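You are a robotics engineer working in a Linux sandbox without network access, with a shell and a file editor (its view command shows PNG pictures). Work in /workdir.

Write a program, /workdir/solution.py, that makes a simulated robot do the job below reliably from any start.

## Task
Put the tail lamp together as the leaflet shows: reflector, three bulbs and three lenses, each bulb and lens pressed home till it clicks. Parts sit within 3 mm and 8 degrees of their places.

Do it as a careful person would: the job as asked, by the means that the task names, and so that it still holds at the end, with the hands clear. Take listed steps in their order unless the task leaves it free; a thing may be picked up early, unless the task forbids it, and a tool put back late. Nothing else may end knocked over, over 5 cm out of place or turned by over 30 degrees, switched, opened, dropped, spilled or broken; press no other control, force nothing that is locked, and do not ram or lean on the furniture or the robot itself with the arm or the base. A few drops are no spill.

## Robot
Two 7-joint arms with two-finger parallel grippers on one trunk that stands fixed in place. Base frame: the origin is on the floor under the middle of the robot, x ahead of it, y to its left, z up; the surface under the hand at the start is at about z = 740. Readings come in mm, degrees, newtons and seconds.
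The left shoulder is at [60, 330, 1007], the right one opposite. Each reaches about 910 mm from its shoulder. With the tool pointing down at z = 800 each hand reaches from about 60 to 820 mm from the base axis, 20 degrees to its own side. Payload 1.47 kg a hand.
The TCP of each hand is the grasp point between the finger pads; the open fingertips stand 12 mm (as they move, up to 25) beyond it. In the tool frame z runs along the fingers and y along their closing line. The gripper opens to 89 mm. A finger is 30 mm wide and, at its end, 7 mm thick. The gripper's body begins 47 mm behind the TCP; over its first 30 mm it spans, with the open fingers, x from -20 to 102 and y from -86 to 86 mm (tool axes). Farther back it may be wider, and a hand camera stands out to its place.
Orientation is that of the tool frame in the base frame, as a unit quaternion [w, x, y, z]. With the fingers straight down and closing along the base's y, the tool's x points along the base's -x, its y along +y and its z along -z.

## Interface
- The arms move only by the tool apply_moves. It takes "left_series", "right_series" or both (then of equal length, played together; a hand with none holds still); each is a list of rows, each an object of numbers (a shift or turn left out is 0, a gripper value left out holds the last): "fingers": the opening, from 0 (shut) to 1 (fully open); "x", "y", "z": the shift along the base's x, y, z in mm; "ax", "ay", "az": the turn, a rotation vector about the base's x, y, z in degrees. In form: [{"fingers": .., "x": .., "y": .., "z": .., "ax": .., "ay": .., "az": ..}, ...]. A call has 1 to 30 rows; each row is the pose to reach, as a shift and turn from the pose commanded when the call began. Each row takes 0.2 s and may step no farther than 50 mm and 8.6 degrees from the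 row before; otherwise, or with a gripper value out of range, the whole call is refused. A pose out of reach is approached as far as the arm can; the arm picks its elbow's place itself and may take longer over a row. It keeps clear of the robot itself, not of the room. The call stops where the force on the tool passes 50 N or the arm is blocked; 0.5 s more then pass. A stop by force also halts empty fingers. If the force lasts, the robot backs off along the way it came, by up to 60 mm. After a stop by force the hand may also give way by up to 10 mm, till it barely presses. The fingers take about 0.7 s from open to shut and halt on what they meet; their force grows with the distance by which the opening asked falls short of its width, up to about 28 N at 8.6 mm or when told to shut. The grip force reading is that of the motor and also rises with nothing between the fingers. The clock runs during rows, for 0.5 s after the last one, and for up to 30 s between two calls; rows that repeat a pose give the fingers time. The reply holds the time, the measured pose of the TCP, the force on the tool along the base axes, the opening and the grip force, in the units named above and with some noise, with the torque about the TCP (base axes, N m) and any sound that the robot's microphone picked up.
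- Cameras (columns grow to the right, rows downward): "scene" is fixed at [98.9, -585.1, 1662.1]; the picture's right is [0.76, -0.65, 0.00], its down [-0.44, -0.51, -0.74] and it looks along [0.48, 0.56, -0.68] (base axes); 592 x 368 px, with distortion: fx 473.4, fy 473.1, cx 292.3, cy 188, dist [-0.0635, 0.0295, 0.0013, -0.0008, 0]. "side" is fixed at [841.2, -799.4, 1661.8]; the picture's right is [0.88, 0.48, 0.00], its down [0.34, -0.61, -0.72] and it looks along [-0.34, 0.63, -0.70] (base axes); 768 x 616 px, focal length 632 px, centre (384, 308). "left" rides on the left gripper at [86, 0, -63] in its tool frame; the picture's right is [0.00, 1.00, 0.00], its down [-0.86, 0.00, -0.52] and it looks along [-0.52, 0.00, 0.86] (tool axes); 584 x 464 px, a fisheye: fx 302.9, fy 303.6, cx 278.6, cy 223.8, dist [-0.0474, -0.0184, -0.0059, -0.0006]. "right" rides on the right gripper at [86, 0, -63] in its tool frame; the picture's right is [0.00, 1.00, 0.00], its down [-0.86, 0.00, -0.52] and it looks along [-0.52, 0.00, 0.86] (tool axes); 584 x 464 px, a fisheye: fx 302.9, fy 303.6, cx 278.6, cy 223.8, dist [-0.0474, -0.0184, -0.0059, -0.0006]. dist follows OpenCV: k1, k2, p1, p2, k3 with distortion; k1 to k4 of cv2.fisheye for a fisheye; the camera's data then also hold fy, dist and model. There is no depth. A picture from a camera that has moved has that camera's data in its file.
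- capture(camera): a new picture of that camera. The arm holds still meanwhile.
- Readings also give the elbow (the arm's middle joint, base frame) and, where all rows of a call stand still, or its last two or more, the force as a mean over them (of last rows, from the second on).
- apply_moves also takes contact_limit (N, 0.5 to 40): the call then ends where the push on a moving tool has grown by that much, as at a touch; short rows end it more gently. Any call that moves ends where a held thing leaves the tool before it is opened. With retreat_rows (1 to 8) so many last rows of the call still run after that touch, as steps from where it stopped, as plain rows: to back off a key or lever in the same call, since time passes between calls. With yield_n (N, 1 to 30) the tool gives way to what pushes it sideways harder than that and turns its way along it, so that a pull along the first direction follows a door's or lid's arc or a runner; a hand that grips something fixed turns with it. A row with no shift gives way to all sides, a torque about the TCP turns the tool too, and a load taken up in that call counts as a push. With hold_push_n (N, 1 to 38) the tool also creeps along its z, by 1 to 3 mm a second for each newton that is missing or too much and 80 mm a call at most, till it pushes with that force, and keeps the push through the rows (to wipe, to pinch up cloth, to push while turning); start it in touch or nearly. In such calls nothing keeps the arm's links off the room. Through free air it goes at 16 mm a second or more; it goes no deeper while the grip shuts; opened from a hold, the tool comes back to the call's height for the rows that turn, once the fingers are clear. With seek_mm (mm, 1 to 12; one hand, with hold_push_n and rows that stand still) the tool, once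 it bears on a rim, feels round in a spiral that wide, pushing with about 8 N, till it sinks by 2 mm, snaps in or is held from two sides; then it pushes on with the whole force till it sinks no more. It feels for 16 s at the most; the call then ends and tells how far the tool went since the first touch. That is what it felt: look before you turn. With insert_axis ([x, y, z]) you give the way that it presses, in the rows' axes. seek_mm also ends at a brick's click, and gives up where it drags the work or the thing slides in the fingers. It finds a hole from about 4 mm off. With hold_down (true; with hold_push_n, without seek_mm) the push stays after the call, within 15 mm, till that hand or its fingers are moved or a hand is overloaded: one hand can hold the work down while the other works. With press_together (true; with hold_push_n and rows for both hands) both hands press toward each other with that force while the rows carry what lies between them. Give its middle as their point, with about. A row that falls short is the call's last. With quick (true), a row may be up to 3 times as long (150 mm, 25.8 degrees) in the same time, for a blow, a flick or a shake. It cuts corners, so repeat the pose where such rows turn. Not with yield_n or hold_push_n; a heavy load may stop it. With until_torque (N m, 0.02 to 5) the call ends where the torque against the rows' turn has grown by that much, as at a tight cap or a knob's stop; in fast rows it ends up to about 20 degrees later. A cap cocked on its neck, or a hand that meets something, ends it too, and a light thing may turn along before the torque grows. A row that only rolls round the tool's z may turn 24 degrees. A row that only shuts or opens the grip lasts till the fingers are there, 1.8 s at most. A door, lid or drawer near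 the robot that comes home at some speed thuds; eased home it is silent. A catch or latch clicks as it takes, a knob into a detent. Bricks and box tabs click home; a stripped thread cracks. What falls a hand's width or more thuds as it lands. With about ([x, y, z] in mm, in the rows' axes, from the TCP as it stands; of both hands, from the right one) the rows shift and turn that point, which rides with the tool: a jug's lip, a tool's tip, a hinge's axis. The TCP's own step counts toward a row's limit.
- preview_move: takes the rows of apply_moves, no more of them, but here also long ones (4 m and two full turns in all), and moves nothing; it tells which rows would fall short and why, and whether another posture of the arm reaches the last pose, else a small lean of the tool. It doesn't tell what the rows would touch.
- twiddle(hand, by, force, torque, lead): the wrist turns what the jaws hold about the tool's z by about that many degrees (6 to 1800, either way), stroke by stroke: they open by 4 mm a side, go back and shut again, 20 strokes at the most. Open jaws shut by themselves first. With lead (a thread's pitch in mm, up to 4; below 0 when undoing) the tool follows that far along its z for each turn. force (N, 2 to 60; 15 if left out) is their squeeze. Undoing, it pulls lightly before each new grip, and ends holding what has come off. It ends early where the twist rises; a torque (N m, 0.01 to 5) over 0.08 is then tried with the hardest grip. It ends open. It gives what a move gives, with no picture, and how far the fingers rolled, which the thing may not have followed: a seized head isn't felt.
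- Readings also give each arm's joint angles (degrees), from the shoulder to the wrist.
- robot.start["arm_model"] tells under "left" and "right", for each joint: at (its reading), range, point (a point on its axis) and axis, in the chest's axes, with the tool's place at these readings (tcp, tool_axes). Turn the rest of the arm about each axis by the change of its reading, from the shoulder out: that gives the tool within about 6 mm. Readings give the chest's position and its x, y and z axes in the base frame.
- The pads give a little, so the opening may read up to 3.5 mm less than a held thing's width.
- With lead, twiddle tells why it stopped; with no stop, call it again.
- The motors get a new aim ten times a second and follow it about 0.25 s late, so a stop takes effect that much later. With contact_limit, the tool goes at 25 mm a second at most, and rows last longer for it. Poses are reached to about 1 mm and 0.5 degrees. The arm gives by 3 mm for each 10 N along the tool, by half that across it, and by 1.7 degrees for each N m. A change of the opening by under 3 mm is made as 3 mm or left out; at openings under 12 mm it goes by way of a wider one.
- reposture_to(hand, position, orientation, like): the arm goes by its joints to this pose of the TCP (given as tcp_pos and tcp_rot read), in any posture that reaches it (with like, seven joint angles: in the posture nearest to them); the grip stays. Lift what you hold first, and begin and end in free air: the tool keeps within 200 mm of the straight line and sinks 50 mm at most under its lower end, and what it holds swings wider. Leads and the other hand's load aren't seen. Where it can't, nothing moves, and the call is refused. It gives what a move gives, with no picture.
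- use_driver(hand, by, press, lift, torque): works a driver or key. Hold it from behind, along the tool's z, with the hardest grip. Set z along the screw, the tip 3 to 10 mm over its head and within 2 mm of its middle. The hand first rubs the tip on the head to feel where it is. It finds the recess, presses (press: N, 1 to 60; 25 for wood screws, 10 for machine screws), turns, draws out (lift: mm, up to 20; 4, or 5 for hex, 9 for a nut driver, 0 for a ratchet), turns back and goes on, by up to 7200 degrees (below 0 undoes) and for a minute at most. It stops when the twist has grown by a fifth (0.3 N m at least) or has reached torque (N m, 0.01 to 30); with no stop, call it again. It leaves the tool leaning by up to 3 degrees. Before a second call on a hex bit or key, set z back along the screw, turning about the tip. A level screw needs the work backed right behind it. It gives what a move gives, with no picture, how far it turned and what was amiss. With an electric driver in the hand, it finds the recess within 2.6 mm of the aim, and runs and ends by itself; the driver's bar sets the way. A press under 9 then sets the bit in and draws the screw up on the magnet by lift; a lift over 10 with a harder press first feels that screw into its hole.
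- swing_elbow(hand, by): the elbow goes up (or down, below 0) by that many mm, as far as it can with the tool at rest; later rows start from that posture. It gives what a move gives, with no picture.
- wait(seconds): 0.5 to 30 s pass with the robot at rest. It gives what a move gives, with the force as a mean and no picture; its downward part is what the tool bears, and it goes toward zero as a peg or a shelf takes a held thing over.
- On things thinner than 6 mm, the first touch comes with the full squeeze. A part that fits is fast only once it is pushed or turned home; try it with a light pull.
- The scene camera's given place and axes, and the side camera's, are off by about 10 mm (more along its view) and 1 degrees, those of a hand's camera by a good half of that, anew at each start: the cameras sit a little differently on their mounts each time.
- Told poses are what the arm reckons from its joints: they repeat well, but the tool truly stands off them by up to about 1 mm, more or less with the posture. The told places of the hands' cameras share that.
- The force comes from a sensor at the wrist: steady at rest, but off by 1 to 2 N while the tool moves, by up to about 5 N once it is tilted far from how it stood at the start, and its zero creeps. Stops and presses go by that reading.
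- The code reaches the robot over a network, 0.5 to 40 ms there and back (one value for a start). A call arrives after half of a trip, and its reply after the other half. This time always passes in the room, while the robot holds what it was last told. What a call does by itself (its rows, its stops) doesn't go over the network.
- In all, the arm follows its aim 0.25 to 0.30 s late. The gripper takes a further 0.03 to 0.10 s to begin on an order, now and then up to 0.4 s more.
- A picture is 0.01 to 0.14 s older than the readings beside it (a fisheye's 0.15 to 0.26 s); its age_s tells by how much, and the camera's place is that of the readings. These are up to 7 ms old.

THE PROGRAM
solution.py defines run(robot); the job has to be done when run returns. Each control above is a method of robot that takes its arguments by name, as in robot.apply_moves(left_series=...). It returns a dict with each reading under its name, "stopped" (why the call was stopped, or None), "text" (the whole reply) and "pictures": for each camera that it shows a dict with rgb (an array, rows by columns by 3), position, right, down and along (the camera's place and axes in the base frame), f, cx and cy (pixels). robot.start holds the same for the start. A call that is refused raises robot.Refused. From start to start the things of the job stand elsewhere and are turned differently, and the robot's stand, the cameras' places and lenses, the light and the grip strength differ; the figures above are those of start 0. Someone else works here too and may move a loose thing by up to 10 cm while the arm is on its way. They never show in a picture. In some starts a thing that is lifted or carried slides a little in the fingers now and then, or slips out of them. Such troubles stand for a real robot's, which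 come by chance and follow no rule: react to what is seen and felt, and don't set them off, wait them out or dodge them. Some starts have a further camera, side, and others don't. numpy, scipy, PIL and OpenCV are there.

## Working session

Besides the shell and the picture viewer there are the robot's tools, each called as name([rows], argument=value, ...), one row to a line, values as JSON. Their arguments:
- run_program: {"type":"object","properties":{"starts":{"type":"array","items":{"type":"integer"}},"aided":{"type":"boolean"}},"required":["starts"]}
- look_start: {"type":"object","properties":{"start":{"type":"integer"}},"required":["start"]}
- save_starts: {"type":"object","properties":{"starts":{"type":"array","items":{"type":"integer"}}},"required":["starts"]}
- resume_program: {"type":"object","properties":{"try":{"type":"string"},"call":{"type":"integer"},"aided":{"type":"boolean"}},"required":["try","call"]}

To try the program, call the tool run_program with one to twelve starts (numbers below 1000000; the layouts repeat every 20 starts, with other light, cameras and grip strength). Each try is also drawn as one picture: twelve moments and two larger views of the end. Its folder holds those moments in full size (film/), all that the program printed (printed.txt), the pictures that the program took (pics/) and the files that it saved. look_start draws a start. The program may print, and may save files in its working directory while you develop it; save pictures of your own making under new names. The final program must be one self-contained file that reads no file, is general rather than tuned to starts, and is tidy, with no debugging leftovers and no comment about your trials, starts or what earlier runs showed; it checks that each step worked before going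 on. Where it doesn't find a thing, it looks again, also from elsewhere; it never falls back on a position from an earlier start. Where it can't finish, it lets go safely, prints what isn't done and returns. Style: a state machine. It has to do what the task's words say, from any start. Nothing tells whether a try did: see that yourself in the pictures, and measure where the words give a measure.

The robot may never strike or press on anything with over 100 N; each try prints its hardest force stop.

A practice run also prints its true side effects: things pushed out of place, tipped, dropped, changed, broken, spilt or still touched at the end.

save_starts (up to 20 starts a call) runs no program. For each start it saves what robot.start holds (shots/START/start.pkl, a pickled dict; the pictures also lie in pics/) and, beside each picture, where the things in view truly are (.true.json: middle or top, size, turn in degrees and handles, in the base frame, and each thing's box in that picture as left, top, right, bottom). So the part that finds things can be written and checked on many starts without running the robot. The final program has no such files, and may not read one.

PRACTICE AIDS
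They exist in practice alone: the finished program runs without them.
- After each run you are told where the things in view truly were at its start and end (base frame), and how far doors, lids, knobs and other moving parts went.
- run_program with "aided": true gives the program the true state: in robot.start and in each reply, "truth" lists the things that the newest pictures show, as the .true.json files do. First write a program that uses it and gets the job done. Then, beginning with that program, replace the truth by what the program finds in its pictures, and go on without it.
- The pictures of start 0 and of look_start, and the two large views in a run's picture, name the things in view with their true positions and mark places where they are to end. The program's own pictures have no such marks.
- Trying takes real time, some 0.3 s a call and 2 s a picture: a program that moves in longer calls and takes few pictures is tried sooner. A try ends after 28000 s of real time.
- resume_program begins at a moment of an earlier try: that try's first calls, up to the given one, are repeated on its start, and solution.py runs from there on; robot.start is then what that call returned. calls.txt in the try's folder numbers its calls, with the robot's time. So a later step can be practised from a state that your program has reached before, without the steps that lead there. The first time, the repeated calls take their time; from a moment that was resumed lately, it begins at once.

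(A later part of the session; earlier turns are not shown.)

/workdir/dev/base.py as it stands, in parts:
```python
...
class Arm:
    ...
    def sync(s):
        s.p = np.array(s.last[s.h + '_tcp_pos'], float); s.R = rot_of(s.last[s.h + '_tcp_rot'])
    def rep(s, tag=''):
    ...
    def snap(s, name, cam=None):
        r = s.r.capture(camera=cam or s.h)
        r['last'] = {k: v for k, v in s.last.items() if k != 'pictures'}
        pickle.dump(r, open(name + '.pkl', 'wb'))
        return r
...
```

View /workdir/pics/v1.png

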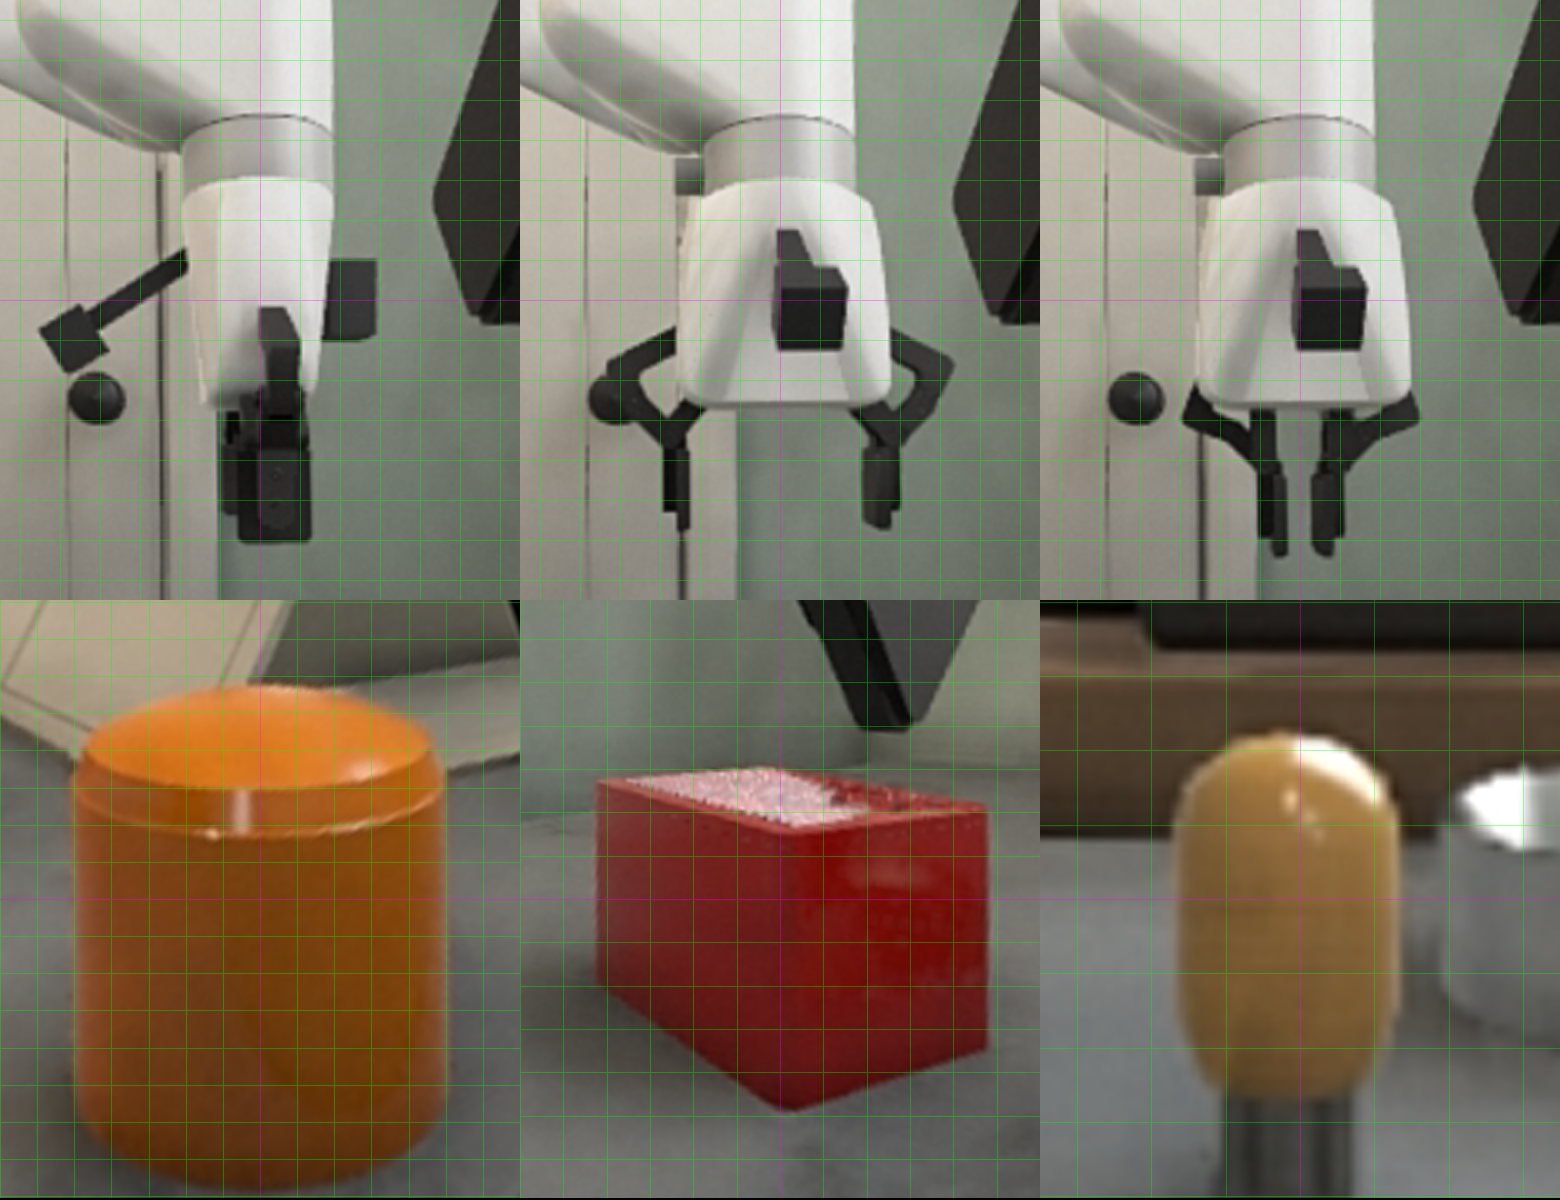

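```bash
mkdir -p /workdir/src && cd /workdir && cat > src/a_geometry.py <<'E'
"""Put the tail lamp together: reflector, stop bulb, indicator bulbs, tail lens, indicator lenses.

Lengths are mm, angles degrees, forces N. A tool pose is [x, y, z, yaw, pitch]: at yaw 0 and
pitch 0 the fingers point down with the hand camera on the robot's side; a positive pitch leans
the fingers away from the camera, so the pads always stay upright. A bench pose is
[x, y, z, heading]: the lamp's middle at table height, its x axis across the lamp and away from
the robot. Heights in the models count from the table, or from a part's own foot.
"""
import itertools
from dataclasses import dataclass, field

import cv2
import numpy as np
from scipy.ndimage import gaussian_filter1d
from scipy.optimize import least_squares
from scipy.spatial.transform import Rotation

UP = np.array([0.0, 0.0, 1.0])
TABLE_Z = 740.0


# ---------------------------------------------------------------- geometry

def wrap(angle, period=360.0):
    return (angle + period / 2) % period - period / 2


def unit(v):
    return v / (np.linalg.norm(v, axis=-1, keepdims=True) + 1e-12)


def bearing(v):
    return np.degrees(np.arctan2(v[..., 1], v[..., 0]))


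def level(angle):
    """Horizontal unit vectors at these bearings."""
    a = np.radians(angle)
    return np.stack([np.cos(a), np.sin(a), np.zeros_like(a)], -1)


def frame(yaw, lean=0.0):
    """Rotations that lean z about y (its lower end toward x) and then turn about the vertical."""
    yaw, lean = np.broadcast_arrays(np.asarray(yaw, float), np.asarray(lean, float))
    c, s = np.cos(np.radians(lean))[..., None], np.sin(np.radians(lean))[..., None]
    ahead = level(yaw)
    return np.stack([c * ahead + s * UP, level(yaw + 90), c * UP - s * ahead], -1)


def tool_axes(pose):
    return frame(pose[..., 3], pose[..., 4]) * [-1, 1, -1]


def from_tool(pose, points):
    """Points given in the tool frame, in the base frame: one set for each pose."""
    return points @ np.swapaxes(tool_axes(pose), -1, -2) + pose[..., None, :3]


def from_bench(bench, points):
    return points @ np.swapaxes(frame(bench[..., 3]), -1, -2) + bench[..., None, :3]


def to_bench(bench, points):
    return (points - bench[:3]) @ frame(bench[3])


def grid(*axes):
    return np.array(list(itertools.product(*axes)), float)


def ring(centre, radius, count):
    """Points of a level circle, anticlockwise, and their tangents."""
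    angles = np.arange(count) * 360.0 / count
    return np.add(centre, radius * level(angles)), level(angles + 90)


def rectangle(centre, size, counts, span):
    """Points on the sides of a level rectangle, anticlockwise, and their tangents."""
    points, tangents = [], []
    for side in range(4):
        out, along = level(90.0 * side), level(90.0 * side + 90)
        count = counts[side % 2]
        for t in np.linspace(-span, span, count) if count > 1 else [0.0]:
            points.append(np.add(centre, (out * size[side % 2] + along * t * size[1 - side % 2]) / 2))
            tangents.append(along)
    return np.array(points), np.array(tangents)


@dataclass
class Block:
    """An upright obstacle: a rectangle of these half sizes, grown by a radius, up to a top."""
    centre: np.ndarray
    top: float
    half: tuple = (0.0, 0.0)
    radius: float = 0.0
    yaw: float = 0.0

    def distance(self, points):
        local = np.abs((points[..., :2] - self.centre[:2]) @ frame(self.yaw)[:2, :2]) - self.half
        outside = np.linalg.norm(np.maximum(local, 0), axis=-1) + np.minimum(local.max(-1), 0)
        return np.maximum(outside - self.radius, points[..., 2] - self.top)


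def distance_to(obstacles, points):
    result = np.full(points.shape[:-1], 1e3)
    for obstacle in obstacles:
        result = np.minimum(result, obstacle.distance(points))
    return result


def in_sight(eye, points, obstacles):
    """Whether the lines from the points to the eye pass all obstacles."""
    steps = np.arange(3.0, 170.0, 6.0)[:, None]
    line = eye - points
    reach = np.minimum(steps, np.linalg.norm(line, axis=-1)[..., None, None])
    return distance_to(obstacles, points[..., None, :] + reach * unit(line)[..., None, :]).min(-1) > 0


# ---------------------------------------------------------------- the hand's shape

CAMERA_AT = np.array([86.0, 0.0, -63.0])
CAMERA_AXES = Rotation.from_matrix(np.array([[0, 1, 0], [-.855, 0, -.518], [-.518, 0, .855]]).T).as_matrix()
FULL_OPENING = 89.0
PAD_HALF_WIDTH = 15.0


def tip_reach(opening):
    """How far the fingertips stand beyond the TCP; the linkage swings them forward as they shut."""
    return np.interp(opening, [0, 15, 30, 44, 54, 70, 89], [23.8, 24.8, 24.4, 23.4, 21.8, 18.3, 12.1])


def finger_shape(opening, side):
    """Surface points, in the tool frame, of a finger's pad and of its linkage."""
    gap, tip = opening / 2, tip_reach(opening)
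    knuckle = np.array([59 + 0.32 * opening, -36 - 0.33 * opening])
    root = np.array([gap + 15, tip - 42])
    pad = np.vstack([grid(np.linspace(-15, 15, 5), [gap, gap + 7], [tip]),
                     grid(np.linspace(-15, 15, 3), [gap, gap + 13], tip - np.array([9, 20, 31, 42]))])
    link = [[x, *(root + t * (knuckle - root))] for x in (-14, 0, 14) for t in np.linspace(0, 1, 5)]
    link += [[x, gap * 0.4, -47] for x in (-14, 14)] + [[x, gap, tip - 42] for x in (-14, 14)]
    return pad * [1, side, 1], np.array(link) * [1, side, 1]


PALM = grid([-26, 0, 26], np.linspace(-53, 53, 9), [-47])
HAND_BODY = np.vstack([
    PALM, grid([-58], [-20, 0, 20], [-80, -120]), grid([-40, 40], [-50, 0, 50], [-110, -170, -240]),
    [[x, y, z] for x, z in ((58, -100), (76, -75), (95, -63), (103, -74), (110, -85)) for y in (-15, 0, 15)]])


def hand_shape(opening):
    return np.vstack([HAND_BODY, *finger_shape(opening, 1), *finger_shape(opening, -1)])


E
cat > src/b_view.py <<'E'
# ---------------------------------------------------------------- pictures

class View:
    """A hand camera's picture with the tool pose that it was taken from.

    The mount (shift and turn of the camera in its own axes) is the hand's and is shared, so
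    that every picture gains from a better calibration.
    """

    def __init__(self, picture, position, axes, opening, mount):
        self.position, self.axes, self.opening, self.mount = position, axes, opening, mount
        self.focal = np.array([picture["f"], picture.get("fy", picture["f"])])
        self.centre = np.array([picture["cx"], picture["cy"]])
        self.bend = np.append(np.asarray(picture["dist"], float)[3::-1], 1.0)
        self.rgb = picture["rgb"]
        self.open = self.unhidden()

    @property
    def eye(self):
        return self.position + self.axes @ (CAMERA_AT + CAMERA_AXES @ self.mount[:3])

    @property
    def camera_axes(self):
        return self.axes @ CAMERA_AXES @ Rotation.from_rotvec(self.mount[3:], degrees=True).as_matrix()

    def project(self, points):
        local = (points - self.eye) @ self.camera_axes
        off_axis = np.hypot(local[..., 0], local[..., 1]) + 1e-9
        angle = np.minimum(np.arctan2(off_axis, local[..., 2]), 1.4)
        scale = angle * np.polyval(self.bend, angle ** 2) / off_axis
        return local[..., :2] * scale[..., None] * self.focal + self.centre

    def rays(self, pixels):
        plane = (pixels - self.centre) / self.focal
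        angle = bent = np.linalg.norm(plane, axis=-1, keepdims=True)
        for _ in range(8):
            angle = bent / np.polyval(self.bend, angle ** 2)
        return np.concatenate([unit(plane) * np.sin(angle), np.cos(angle)], -1) @ self.camera_axes.T

    def unhidden(self):
        """The pixels inside the lens circle that the hand itself doesn't cover."""
        rows, columns = np.indices(self.rgb.shape[:2])
        radius = np.hypot(columns - self.centre[0], rows - self.centre[1])
        mask = (radius < 0.965 * self.focal[0]).astype(np.uint8)
        palm = np.vstack([PALM, PALM * [1, 1.6, 1] - [0, 0, 30]])
        for shape in (palm, *finger_shape(self.opening, 1), *finger_shape(self.opening, -1)):
            corners = self.project(shape @ self.axes.T + self.position).round().astype(np.int32)
            cv2.fillConvexPoly(mask, cv2.convexHull(corners), 0)
        margin = 7 if self.mount.any() else 25
        return cv2.erode(mask, np.ones((margin, margin), np.uint8), borderValue=0)

    def sees(self, points):
        return sample(self.open, self.project(points), cv2.INTER_NEAREST) > 0

    def colours(self):
        return self.rgb.astype(np.float32)

    def brightness(self):
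        """Logarithmic, so that differences don't depend on the exposure."""
        return np.log(self.colours().mean(2) + 12)

    def warmth(self):
        """Red against blue: near 0 for grey, 0.3 for wood, up to 1 for amber."""
        rgb = self.colours()
        return (rgb[..., 0] - rgb[..., 2]) / (rgb[..., 0] + rgb[..., 2] + 24)


def sample(image, pixels, how=cv2.INTER_LINEAR):
    flat = pixels.reshape(-1, 2).astype(np.float32)
    padded = np.pad(flat, ((0, -len(flat) % 256), (0, 0))).reshape(-1, 256, 2)
    values = cv2.remap(image, padded, None, how)
    return values.reshape(-1, *image.shape[2:])[:len(flat)].reshape(pixels.shape[:-1] + image.shape[2:])


def peaks(score, window, count):
    """Row and column of the highest local maxima."""
    score = score.astype(np.float32)
    found = np.argwhere((score >= cv2.dilate(score, np.ones((window, window), np.uint8))) & (score > 0))
    return found[np.argsort(-score[tuple(found.T)])[:count]]


def find_edges(image, pixels, normals, reach, sign):
    """The steepest step along each normal: its offset in pixels and its slope.

    The sign is 1 where the image must fall along the normal, -1 where it must rise, 0 for either.
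    """
    offsets = np.arange(-reach - 2, reach + 2.01, 0.25)
    line = pixels[:, None] + offsets[:, None] * normals[:, None]
    aside = 0.7 * normals[:, None, ::-1] * [1, -1]
    profile = sum(sample(image, line + k * aside, cv2.INTER_CUBIC) for k in (-1, 0, 1)) / 3
    slope = 4 * gaussian_filter1d(profile, 2.5, axis=1, order=1)
    slope = (-sign * slope if sign else np.abs(slope))[:, 7:-7]
    offsets = offsets[8:-8]
    before, here, after = slope[:, :-2], slope[:, 1:-1], slope[:, 2:]
    crest = here * (here >= before) * (here >= after)
    best = np.arange(len(pixels)), np.argmax(crest * (1 - 0.35 * (offsets / reach) ** 2), 1)
    shift = (before[best] - after[best]) / (2 * (before[best] - 2 * here[best] + after[best]) - 1e-9)
    return offsets[best[1]] + 0.25 * np.clip(shift, -1, 1), crest[best]


E
cat > src/c_lamp.py <<'E'
# ---------------------------------------------------------------- the lamp's base

SOCKET_Y = (-100.0, 0.0, 100.0)
SOCKET_TOP, DECK_TOP, SEAT_TOP, BOARD_TOP = 56.0, 46.0, 40.0, 18.0
BOARD_SIZE = (84.0, 270.0)


def lamp_patches():
    """Points on the base with the brightness and warmth expected there."""
    cream = np.vstack([grid([-r, r], [y - 2.5, y + 2.5], [SOCKET_TOP]) for y, r in zip(SOCKET_Y, (5, 7, 5))]
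                      + [grid([-4, 4], [-7, 7], [SOCKET_TOP])])
    black = np.vstack([grid([-18, 0, 18], [-34, -24, 24, 34], [DECK_TOP]), grid([0], [-68, -52, 52, 68], [36])]
                      + [ring([0, y, SEAT_TOP], 24.5, 8)[0] for y in SOCKET_Y[::2]])
    wood = np.vstack([grid([-37, 37], np.linspace(-112, 112, 9), [BOARD_TOP]), grid([-24, 24], [-58, 58], [BOARD_TOP])])
    table = np.vstack([grid([-60, 60], np.linspace(-120, 120, 5), [0]), grid([-25, 25], [-155, 155], [0])])
    groups = ((cream, 1.0, 0.3), (black, -0.6, 0.0), (wood, -0.2, 1.0), (table, 0.2, 0.0))
    return np.vstack([g[0] for g in groups]), np.vstack([np.tile(g[1:], (len(g[0]), 1)) for g in groups])


def lamp_edges():
    """Edges of the base: points, tangents, the channel that shows them, its sign and least slope."""
    tops = [ring([0, y, SOCKET_TOP], r, 24) for y, r in zip(SOCKET_Y, (7.9, 10.9, 7.9))]
    slots = [rectangle([0, y, SOCKET_TOP], (3.8, length), (count, 1), 0.6)
             for y, length, count in zip(SOCKET_Y, (10, 16.5, 10), (4, 7, 4))]
    discs = [ring([0, y, 44.4], 21.4, 16) for y in SOCKET_Y[::2]]
    board = [rectangle([0, 0, BOARD_TOP], BOARD_SIZE, (14, 4), 0.9)]
    groups = ((tops, 0, 1, 0.06), (slots, 0, -1, 0.08), (discs, 0, 1, 0.06), (board, 1, 1, 0.025))
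    return [(*map(np.vstack, zip(*shapes)), *rest) for shapes, *rest in groups]


LAMP_PATCHES, LAMP_EDGES = lamp_patches(), lamp_edges()


def lamp_likeness(view, benches):
    """How well the picture correlates with the lamp's base at each of these bench poses."""
    points, expected = LAMP_PATCHES
    pixels = view.project(from_bench(benches, points))
    image = cv2.GaussianBlur(np.dstack([view.brightness(), view.warmth()]), (0, 0), 0.8)
    weight = sample(view.open, pixels, cv2.INTER_NEAREST)[..., None].astype(np.float32)
    count = weight.sum(1, keepdims=True) + 1e-6
    a, b = (weight * (v - (weight * v).sum(1, keepdims=True) / count) for v in (sample(image, pixels), expected))
    correlation = (a * b).sum(1) / np.sqrt(((a * a).sum(1) + 0.05) * ((b * b).sum(1) + 0.5))
    return correlation.mean(1) * np.minimum(1, count[:, 0, 0] / (0.7 * len(points)))


def align_lamp(view, bench, reach):
    """The best bench pose within reach of the given one, and its likeness."""
    for step, count in ((3.0, round(reach / 3)), (1.0, 3), (0.4, 2)):
        shifts = np.arange(-count, count + 1) * step
        poses = bench + grid(shifts, shifts, [0], np.arange(-2, 3) * step * 0.7)
        likeness = lamp_likeness(view, poses)
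        bench = poses[likeness.argmax()]
    return bench, likeness.max()


def spot_lamp(view):
    """Search a whole picture for the base, starting from bright spots that may be sockets."""
    cell = 3.0
    offsets = np.arange(-540, 540, cell)
    points = grid(offsets, offsets, [0]).reshape(len(offsets), -1, 3) + [*view.eye[:2], TABLE_Z + SOCKET_TOP]
    plan = sample(view.brightness(), view.project(points))
    contrast = cv2.GaussianBlur(plan, (0, 0), 4 / cell) - cv2.GaussianBlur(plan, (0, 0), 16 / cell)
    spots = points[tuple(peaks(contrast * view.sees(points), 7, 50).T)]
    headings = np.arange(0, 180, 3.0)
    poses = np.array([[*(spot - y * level(h + 90))[:2], TABLE_Z, h]
                      for spot in spots for y in SOCKET_Y for h in headings]).reshape(-1, 4)
    if not len(poses):
        return None, 0.0
    best = poses[np.argsort(-lamp_likeness(view, poses))[:4]]
    bench, likeness = max((align_lamp(view, pose, 9) for pose in best), key=lambda found: found[1])
    bench[3] = bearing(bench) + wrap(bench[3] - bearing(bench), 180)
    return bench, likeness


def calibrate(views, bench, mount):
    """Fit the bench pose and the camera's mount (changed in place) to pictures of the base.

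    Returns the bench pose and the share of the sockets' edges that lie where the fit puts them.
    """
    anchors = np.vstack([grid([0], SOCKET_Y, [SOCKET_TOP]), grid([-35, 35], [-100, 100], [BOARD_TOP])])
    aligned = [(view, *align_lamp(view, bench, 24)) for view in views]
    marks = [(view, view.project(from_bench(pose, anchors))) for view, pose, likeness in aligned if likeness > 0.55]
    if len(marks) < 3:
        return bench, 0.0

    def solve(misses, scale, bench):
        def residuals(x):
            mount[:] = x[4:]
            return np.concatenate([*misses(x[:4]), scale * x[4:] / [5, 5, 5, 1, 1, 1], [scale * (x[2] - TABLE_Z) / 2]])
        x = least_squares(residuals, np.r_[bench, mount], loss="cauchy", f_scale=scale, x_scale=1.0).x
        mount[:] = x[4:]
        return x[:4]

    bench = solve(lambda b: [(v.project(from_bench(b, anchors)) - seen).ravel() for v, seen in marks], 2.0, bench)
    for reach in (4.0, 2.5, 1.5):
        found, hits = [], []
        for view, _ in marks:
            view.open = view.unhidden()
            channels, rows = (view.brightness(), view.warmth()), []
            for index, (points, tangents, channel, sign, least) in enumerate(LAMP_EDGES):
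                world = from_bench(bench, points)
                pixels = view.project(world)
                normals = unit(view.project(from_bench(bench, points + 0.1 * tangents)) - pixels)[:, ::-1] * [-1, 1]
                offset, slope = find_edges(channels[channel], pixels, normals, reach, sign)
                seen = view.sees(world)
                rows.append(np.c_[points, pixels + offset[:, None] * normals, normals][seen & (slope > least)])
                if index < 2:
                    hits.extend(((slope > least) & (np.abs(offset) < 1))[seen])
            found.append((view, np.vstack(rows)))
        bench = solve(lambda b: [((v.project(from_bench(b, r[:, :3])) - r[:, 3:5]) * r[:, 5:]).sum(1)
                                 for v, r in found], 0.4, bench)
    return bench, np.mean(hits)


E
cat > dev/lib.py <<'E'
import glob,pickle,json,sys,time
for f in sorted(glob.glob('/workdir/src/*.py')): exec(compile(open(f).read(),f,'exec'))
def start_view(d,h):
    q=d[h+'_tcp_rot']
    return View(d['pictures'][h],np.array(d[h+'_tcp_pos']),Rotation.from_quat([*q[1:],q[0]]).as_matrix(),d[h+'_width'],np.zeros(6))
def sheet(out,ims,cols,names=None):
    ims=[np.ascontiguousarray(np.clip(i if i.ndim==3 else np.dstack([i]*3),0,255).astype(np.uint8)[:,:,::-1]) for i in ims]
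    if names:
        for i,n in zip(ims,names): cv2.putText(i,str(n),(3,14),0,0.5,(0,255,255),1)
    H=max(i.shape[0] for i in ims);W=max(i.shape[1] for i in ims)
    ims=[cv2.copyMakeBorder(i,0,H-i.shape[0],0,W-i.shape[1],0) for i in ims]
    while len(ims)%cols: ims.append(ims[0]*0)
    cv2.imwrite(out,np.vstack([np.hstack(ims[i:i+cols]) for i in range(0,len(ims),cols)]))
E
cat > dev/t6.py <<'E'
from lib import *
for s in range(20):
    d=pickle.load(open(f'shots/{s}/start.pkl','rb')); t=time.time()
    print(s,[(h,)+tuple(np.round(x,2).tolist() for x in spot_lamp(start_view(d,h))) for h in('left','right')],round(time.time()-t,1))
def old(f,mount):
    r=pickle.load(open(f,'rb')); d=dict(r['last'],pictures=r['pictures']); v=start_view(d,list(r['pictures'])[0]); v.mount=mount; return v
for names in (['a0','a1','a5','a8','a11'],['a3','a6','a8','a10'],['r0','r1','r2','r3','r4']):
    m=np.zeros(6); V=[old(f'runs/004_start0/{n}.pkl',m) for n in names]; t=time.time()
    print(calibrate(V,np.array([680,58,740,2.]),m),m.round(2),time.time()-t)
ims=[]
m=np.array([-4.45,-1.95,-2.03,-0.28,0.04,-0.7])
for n in('w89','r1','b3'):
    v=old(f'runs/005_start0/{n}.pkl',m); v.open=v.unhidden(); ims.append(v.rgb*(.5+.5*v.open[...,None])+(1-v.open[...,None])*[0,0,60])
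sheet('pics/v1.png',ims,3)
E
python3 dev/t6.py
```

```text
0 [('left', [685.66, 50.91, 740.0, -1.48], 0.72), ('right', [688.2, 39.1, 740.0, 0.28], 0.66)] 0.8
1 [('left', [696.5, 42.5, 740.0, -1.38], 0.66), ('right', [645.0, -195.13, 740.0, -55.2], 0.37)] 0.7
2 [('left', [678.36, 50.74, 740.0, 4.1], 0.43), ('right', [700.37, 60.46, 740.0, 0.2], 0.61)] 0.7
3 [('left', [512.2, 450.8, 740.0, 44.8], 0.88), ('right', [524.11, 453.29, 740.0, 45.98], 0.7)] 0.7
4 [('left', [665.0, 90.27, 740.0, 9.2], 0.48), ('right', [681.03, -8.59, 740.0, -2.02], 0.53)] 0.7
5 [('left', [713.85, 50.85, 740.0, 9.78], 0.49), ('right', [716.63, -772.19, 740.0, -0.5], 0.5)] 0.7
6 [('left', [676.7, 50.2, 740.0, -4.94], 0.65), ('right', [679.53, 46.2, 740.0, 1.12], 0.51)] 0.7
7 [('left', [680.15, 33.48, 740.0, 1.24], 0.4), ('right', [690.83, 3.24, 740.0, -0.08], 0.6)] 0.7
8 [('left', [693.0, 48.57, 740.0, -0.9], 0.7), ('right', [678.9, 40.6, 740.0, 5.6], 0.52)] 0.7
9 [('left', [687.4, -18.7, 740.0, 1.82], 0.41), ('right', [687.5, 96.93, 740.0, -1.26], 0.63)] 0.8
10 [('left', [695.47, 47.4, 740.0, -1.94], 0.55), ('right', [723.4, -769.0, 740.0, -0.42], 0.43)] 0.7
11 [('left', [387.89, -217.69, 740.0, -84.16], 0.36), ('right', [693.6, 55.9, 740.0, 1.88], 0.75)] 0.7
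12 [('left', [660.77, -154.1, 740.0, -69.48], 0.38), ('right', [756.2, -656.9, 740.0, -29.22], 0.4)] 0.6
13 [('left', [530.97, 450.5, 740.0, 44.52], 0.77), ('right', [520.5, 446.53, 740.0, 46.32], 0.73)] 0.7
14 [('left', [685.5, 44.47, 740.0, -3.48], 0.6), ('right', [724.2, -771.8, 740.0, 0.28], 0.52)] 0.6
15 [('left', [748.9, -239.33, 740.0, -41.24], 0.35), ('right', [688.9, -2.73, 740.0, 0.14], 0.46)] 0.7
16 [('left', [688.83, 49.8, 740.0, -2.52], 0.68), ('right', [686.77, 45.76, 740.0, -1.2], 0.55)] 0.7
17 [('left', [672.5, -50.87, 740.0, -62.3], 0.33), ('right', [695.0, 47.2, 740.0, 1.6], 0.56)] 0.7
18 [('left', [675.7, 50.1, 740.0, 2.1], 0.55), ('right', [680.33, 24.96, 740.0, -1.18], 0.54)] 0.7
19 [('left', [685.5, 132.5, 740.0, 9.08], 0.49), ('right', [692.3, 50.93, 740.0, -0.28], 0.77)] 0.7
(array([6.89039958e+02, 4.95132837e+01, 7.40283543e+02, 3.16546125e-01]), np.float64(0.9)) [-4.94 -2.   -2.88 -0.32  0.22 -0.92] 0.41948795318603516
(array([689.20127616,  49.40948376, 740.22877738,   0.84535798]), np.float64(0.8680555555555556)) [-5.45 -2.03 -2.73 -0.35  0.37 -1.44] 0.33634471893310547
(array([ 6.90675170e+02,  4.97262194e+01,  7.38160086e+02, -2.15156175e-01]), np.float64(0.9747368421052631)) [ 0.75 -1.07 -2.49  0.19  0.02  0.22] 0.4224226474761963
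```

View /workdir/pics/v1.png

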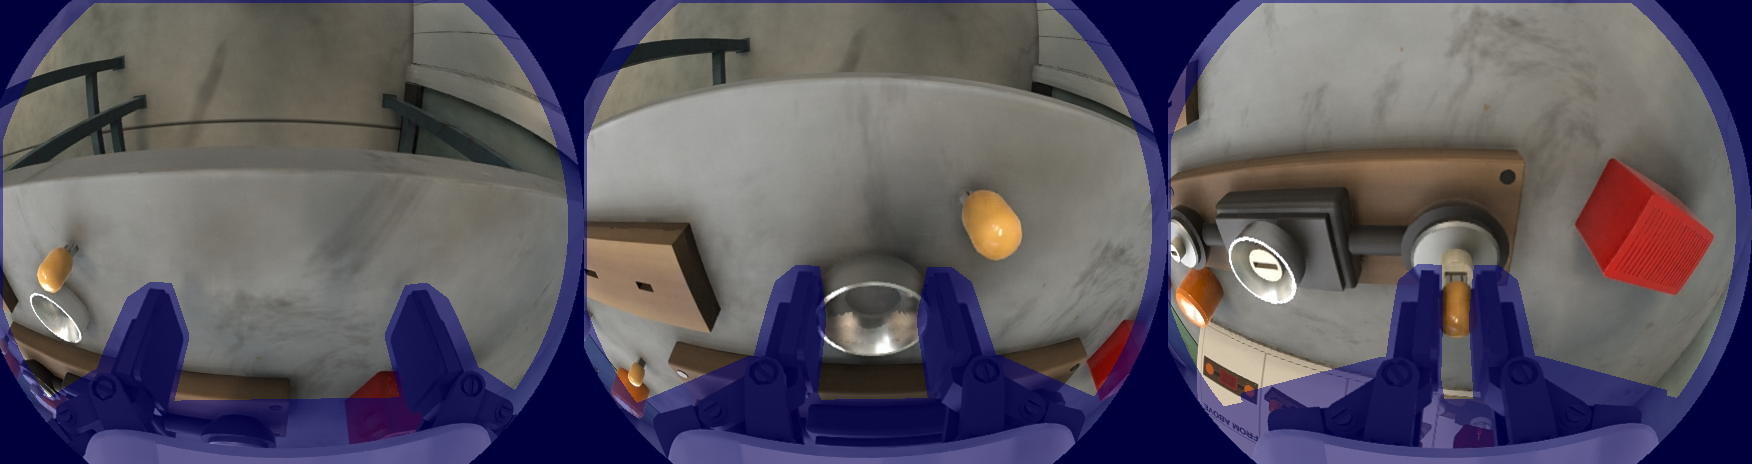

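```bash
cd /workdir && ls -la . src dev runs && cat src/a_geometry.py
```

```text
.:
total 44
drwxr-xr-x  8 agent agent 4096 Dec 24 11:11 .
drwxr-xr-x 22 root  root  4096 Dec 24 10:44 ..
drwxr-xr-x  2 agent agent 4096 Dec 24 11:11 dev
drwxr-xr-x  2 agent agent 4096 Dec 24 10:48 pics
drwxr-xr-x  8 agent agent 4096 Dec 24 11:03 runs
drwxr-xr-x 22 agent agent 4096 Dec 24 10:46 shots
-rw-r--r--  1 agent agent 9042 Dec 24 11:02 solution.py
drwxr-xr-x  2 agent agent 4096 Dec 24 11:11 src
drwxr-xr-x  3 agent agent 4096 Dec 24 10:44 start0

dev:
total 72
drwxr-xr-x 2 agent agent 4096 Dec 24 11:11 .
drwxr-xr-x 8 agent agent 4096 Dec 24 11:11 ..
-rw-r--r-- 1 agent agent 6255 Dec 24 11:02 base.py
-rw-r--r-- 1 agent agent 2568 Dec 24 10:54 cam.py
-rw-r--r-- 1 agent agent  529 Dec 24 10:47 dev_list.py
-rw-r--r-- 1 agent agent  552 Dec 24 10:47 dev_mont.py
-rw-r--r-- 1 agent agent 1286 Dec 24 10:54 edge.py
-rw-r--r-- 1 agent agent 2787 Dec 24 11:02 ex1.py
-rwxr-xr-x 1 agent agent   80 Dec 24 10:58 last.sh
-rw-r--r-- 1 agent agent  834 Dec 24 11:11 lib.py
-rw-r--r-- 1 agent agent  799 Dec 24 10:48 show.py
-rw-r--r-- 1 agent agent  633 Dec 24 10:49 t1.py
-rw-r--r-- 1 agent agent  621 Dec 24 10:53 t2.py
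-rw-r--r-- 1 agent agent 1173 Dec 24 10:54 t3.py
-rw-r--r-- 1 agent agent  965 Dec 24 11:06 t4.py
-rw-r--r-- 1 agent agent 3407 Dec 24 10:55 t5.py
-rw-r--r-- 1 agent agent  899 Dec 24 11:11 t6.py

runs:
total 32
drwxr-xr-x 8 agent agent 4096 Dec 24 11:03 .
drwxr-xr-x 8 agent agent 4096 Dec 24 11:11 ..
drwxr-xr-x 4 agent agent 4096 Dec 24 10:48 002_start0
drwxr-xr-x 4 agent agent 4096 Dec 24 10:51 003_start0
drwxr-xr-x 4 agent agent 4096 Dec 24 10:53 004_start0
drwxr-xr-x 4 agent agent 4096 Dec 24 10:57 005_start0
drwxr-xr-x 4 agent agent 4096 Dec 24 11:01 006_start0
drwxr-xr-x 4 agent agent 4096 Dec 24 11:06 007_start0

src:
total 32
drwxr-xr-x 2 agent agent 4096 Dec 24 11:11 .
drwxr-xr-x 8 agent agent 4096 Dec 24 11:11 ..
-rw-r--r-- 1 agent agent 5761 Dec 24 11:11 a_geometry.py
-rw-r--r-- 1 agent agent 4722 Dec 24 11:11 b_view.py
-rw-r--r-- 1 agent agent 6203 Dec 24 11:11 c_lamp.py
"""Put the tail lamp together: reflector, stop bulb, indicator bulbs, tail lens, indicator lenses.

Lengths are mm, angles degrees, forces N. A tool pose is [x, y, z, yaw, pitch]: at yaw 0 and
pitch 0 the fingers point down with the hand camera on the robot's side; a positive pitch leans
the fingers away from the camera, so the pads always stay upright. A bench pose is
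[x, y, z, heading]: the lamp's middle at table height, its x axis across the lamp and away from
the robot. Heights in the models count from the table, or from a part's own foot.
"""
import itertools
from dataclasses import dataclass, field

import cv2
import numpy as np
from scipy.ndimage import gaussian_filter1d
from scipy.optimize import least_squares
from scipy.spatial.transform import Rotation

UP = np.array([0.0, 0.0, 1.0])
TABLE_Z = 740.0


# ---------------------------------------------------------------- geometry

def wrap(angle, period=360.0):
    return (angle + period / 2) % period - period / 2


def unit(v):
    return v / (np.linalg.norm(v, axis=-1, keepdims=True) + 1e-12)


def bearing(v):
    return np.degrees(np.arctan2(v[..., 1], v[..., 0]))


def level(angle):
    """Horizontal unit vectors at these bearings."""
    a = np.radians(angle)
    return np.stack([np.cos(a), np.sin(a), np.zeros_like(a)], -1)


def frame(yaw, lean=0.0):
    """Rotations that lean z about y (its lower end toward x) and then turn about the vertical."""
    yaw, lean = np.broadcast_arrays(np.asarray(yaw, float), np.asarray(lean, float))
    c, s = np.cos(np.radians(lean))[..., None], np.sin(np.radians(lean))[..., None]
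    ahead = level(yaw)
    return np.stack([c * ahead + s * UP, level(yaw + 90), c * UP - s * ahead], -1)


def tool_axes(pose):
    return frame(pose[..., 3], pose[..., 4]) * [-1, 1, -1]


def from_tool(pose, points):
    """Points given in the tool frame, in the base frame: one set for each pose."""
    return points @ np.swapaxes(tool_axes(pose), -1, -2) + pose[..., None, :3]


def from_bench(bench, points):
    return points @ np.swapaxes(frame(bench[..., 3]), -1, -2) + bench[..., None, :3]


def to_bench(bench, points):
    return (points - bench[:3]) @ frame(bench[3])


def grid(*axes):
    return np.array(list(itertools.product(*axes)), float)


def ring(centre, radius, count):
    """Points of a level circle, anticlockwise, and their tangents."""
    angles = np.arange(count) * 360.0 / count
    return np.add(centre, radius * level(angles)), level(angles + 90)


def rectangle(centre, size, counts, span):
    """Points on the sides of a level rectangle, anticlockwise, and their tangents."""
    points, tangents = [], []
    for side in range(4):
        out, along = level(90.0 * side), level(90.0 * side + 90)
        count = counts[side % 2]
        for t in np.linspace(-span, span, count) if count > 1 else [0.0]:
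            points.append(np.add(centre, (out * size[side % 2] + along * t * size[1 - side % 2]) / 2))
            tangents.append(along)
    return np.array(points), np.array(tangents)


@dataclass
class Block:
    """An upright obstacle: a rectangle of these half sizes, grown by a radius, up to a top."""
    centre: np.ndarray
    top: float
    half: tuple = (0.0, 0.0)
    radius: float = 0.0
    yaw: float = 0.0

    def distance(self, points):
        local = np.abs((points[..., :2] - self.centre[:2]) @ frame(self.yaw)[:2, :2]) - self.half
        outside = np.linalg.norm(np.maximum(local, 0), axis=-1) + np.minimum(local.max(-1), 0)
        return np.maximum(outside - self.radius, points[..., 2] - self.top)


def distance_to(obstacles, points):
    result = np.full(points.shape[:-1], 1e3)
    for obstacle in obstacles:
        result = np.minimum(result, obstacle.distance(points))
    return result


def in_sight(eye, points, obstacles):
    """Whether the lines from the points to the eye pass all obstacles."""
    steps = np.arange(3.0, 170.0, 6.0)[:, None]
    line = eye - points
    reach = np.minimum(steps, np.linalg.norm(line, axis=-1)[..., None, None])
    return distance_to(obstacles, points[..., None, :] + reach * unit(line)[..., None, :]).min(-1) > 0


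# ---------------------------------------------------------------- the hand's shape

CAMERA_AT = np.array([86.0, 0.0, -63.0])
CAMERA_AXES = Rotation.from_matrix(np.array([[0, 1, 0], [-.855, 0, -.518], [-.518, 0, .855]]).T).as_matrix()
FULL_OPENING = 89.0
PAD_HALF_WIDTH = 15.0


def tip_reach(opening):
    """How far the fingertips stand beyond the TCP; the linkage swings them forward as they shut."""
    return np.interp(opening, [0, 15, 30, 44, 54, 70, 89], [23.8, 24.8, 24.4, 23.4, 21.8, 18.3, 12.1])


def finger_shape(opening, side):
    """Surface points, in the tool frame, of a finger's pad and of its linkage."""
    gap, tip = opening / 2, tip_reach(opening)
    knuckle = np.array([59 + 0.32 * opening, -36 - 0.33 * opening])
    root = np.array([gap + 15, tip - 42])
    pad = np.vstack([grid(np.linspace(-15, 15, 5), [gap, gap + 7], [tip]),
                     grid(np.linspace(-15, 15, 3), [gap, gap + 13], tip - np.array([9, 20, 31, 42]))])
    link = [[x, *(root + t * (knuckle - root))] for x in (-14, 0, 14) for t in np.linspace(0, 1, 5)]
    link += [[x, gap * 0.4, -47] for x in (-14, 14)] + [[x, gap, tip - 42] for x in (-14, 14)]
    return pad * [1, side, 1], np.array(link) * [1, side, 1]


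PALM = grid([-26, 0, 26], np.linspace(-53, 53, 9), [-47])
HAND_BODY = np.vstack([
    PALM, grid([-58], [-20, 0, 20], [-80, -120]), grid([-40, 40], [-50, 0, 50], [-110, -170, -240]),
    [[x, y, z] for x, z in ((58, -100), (76, -75), (95, -63), (103, -74), (110, -85)) for y in (-15, 0, 15)]])


def hand_shape(opening):
    return np.vstack([HAND_BODY, *finger_shape(opening, 1), *finger_shape(opening, -1)])
```

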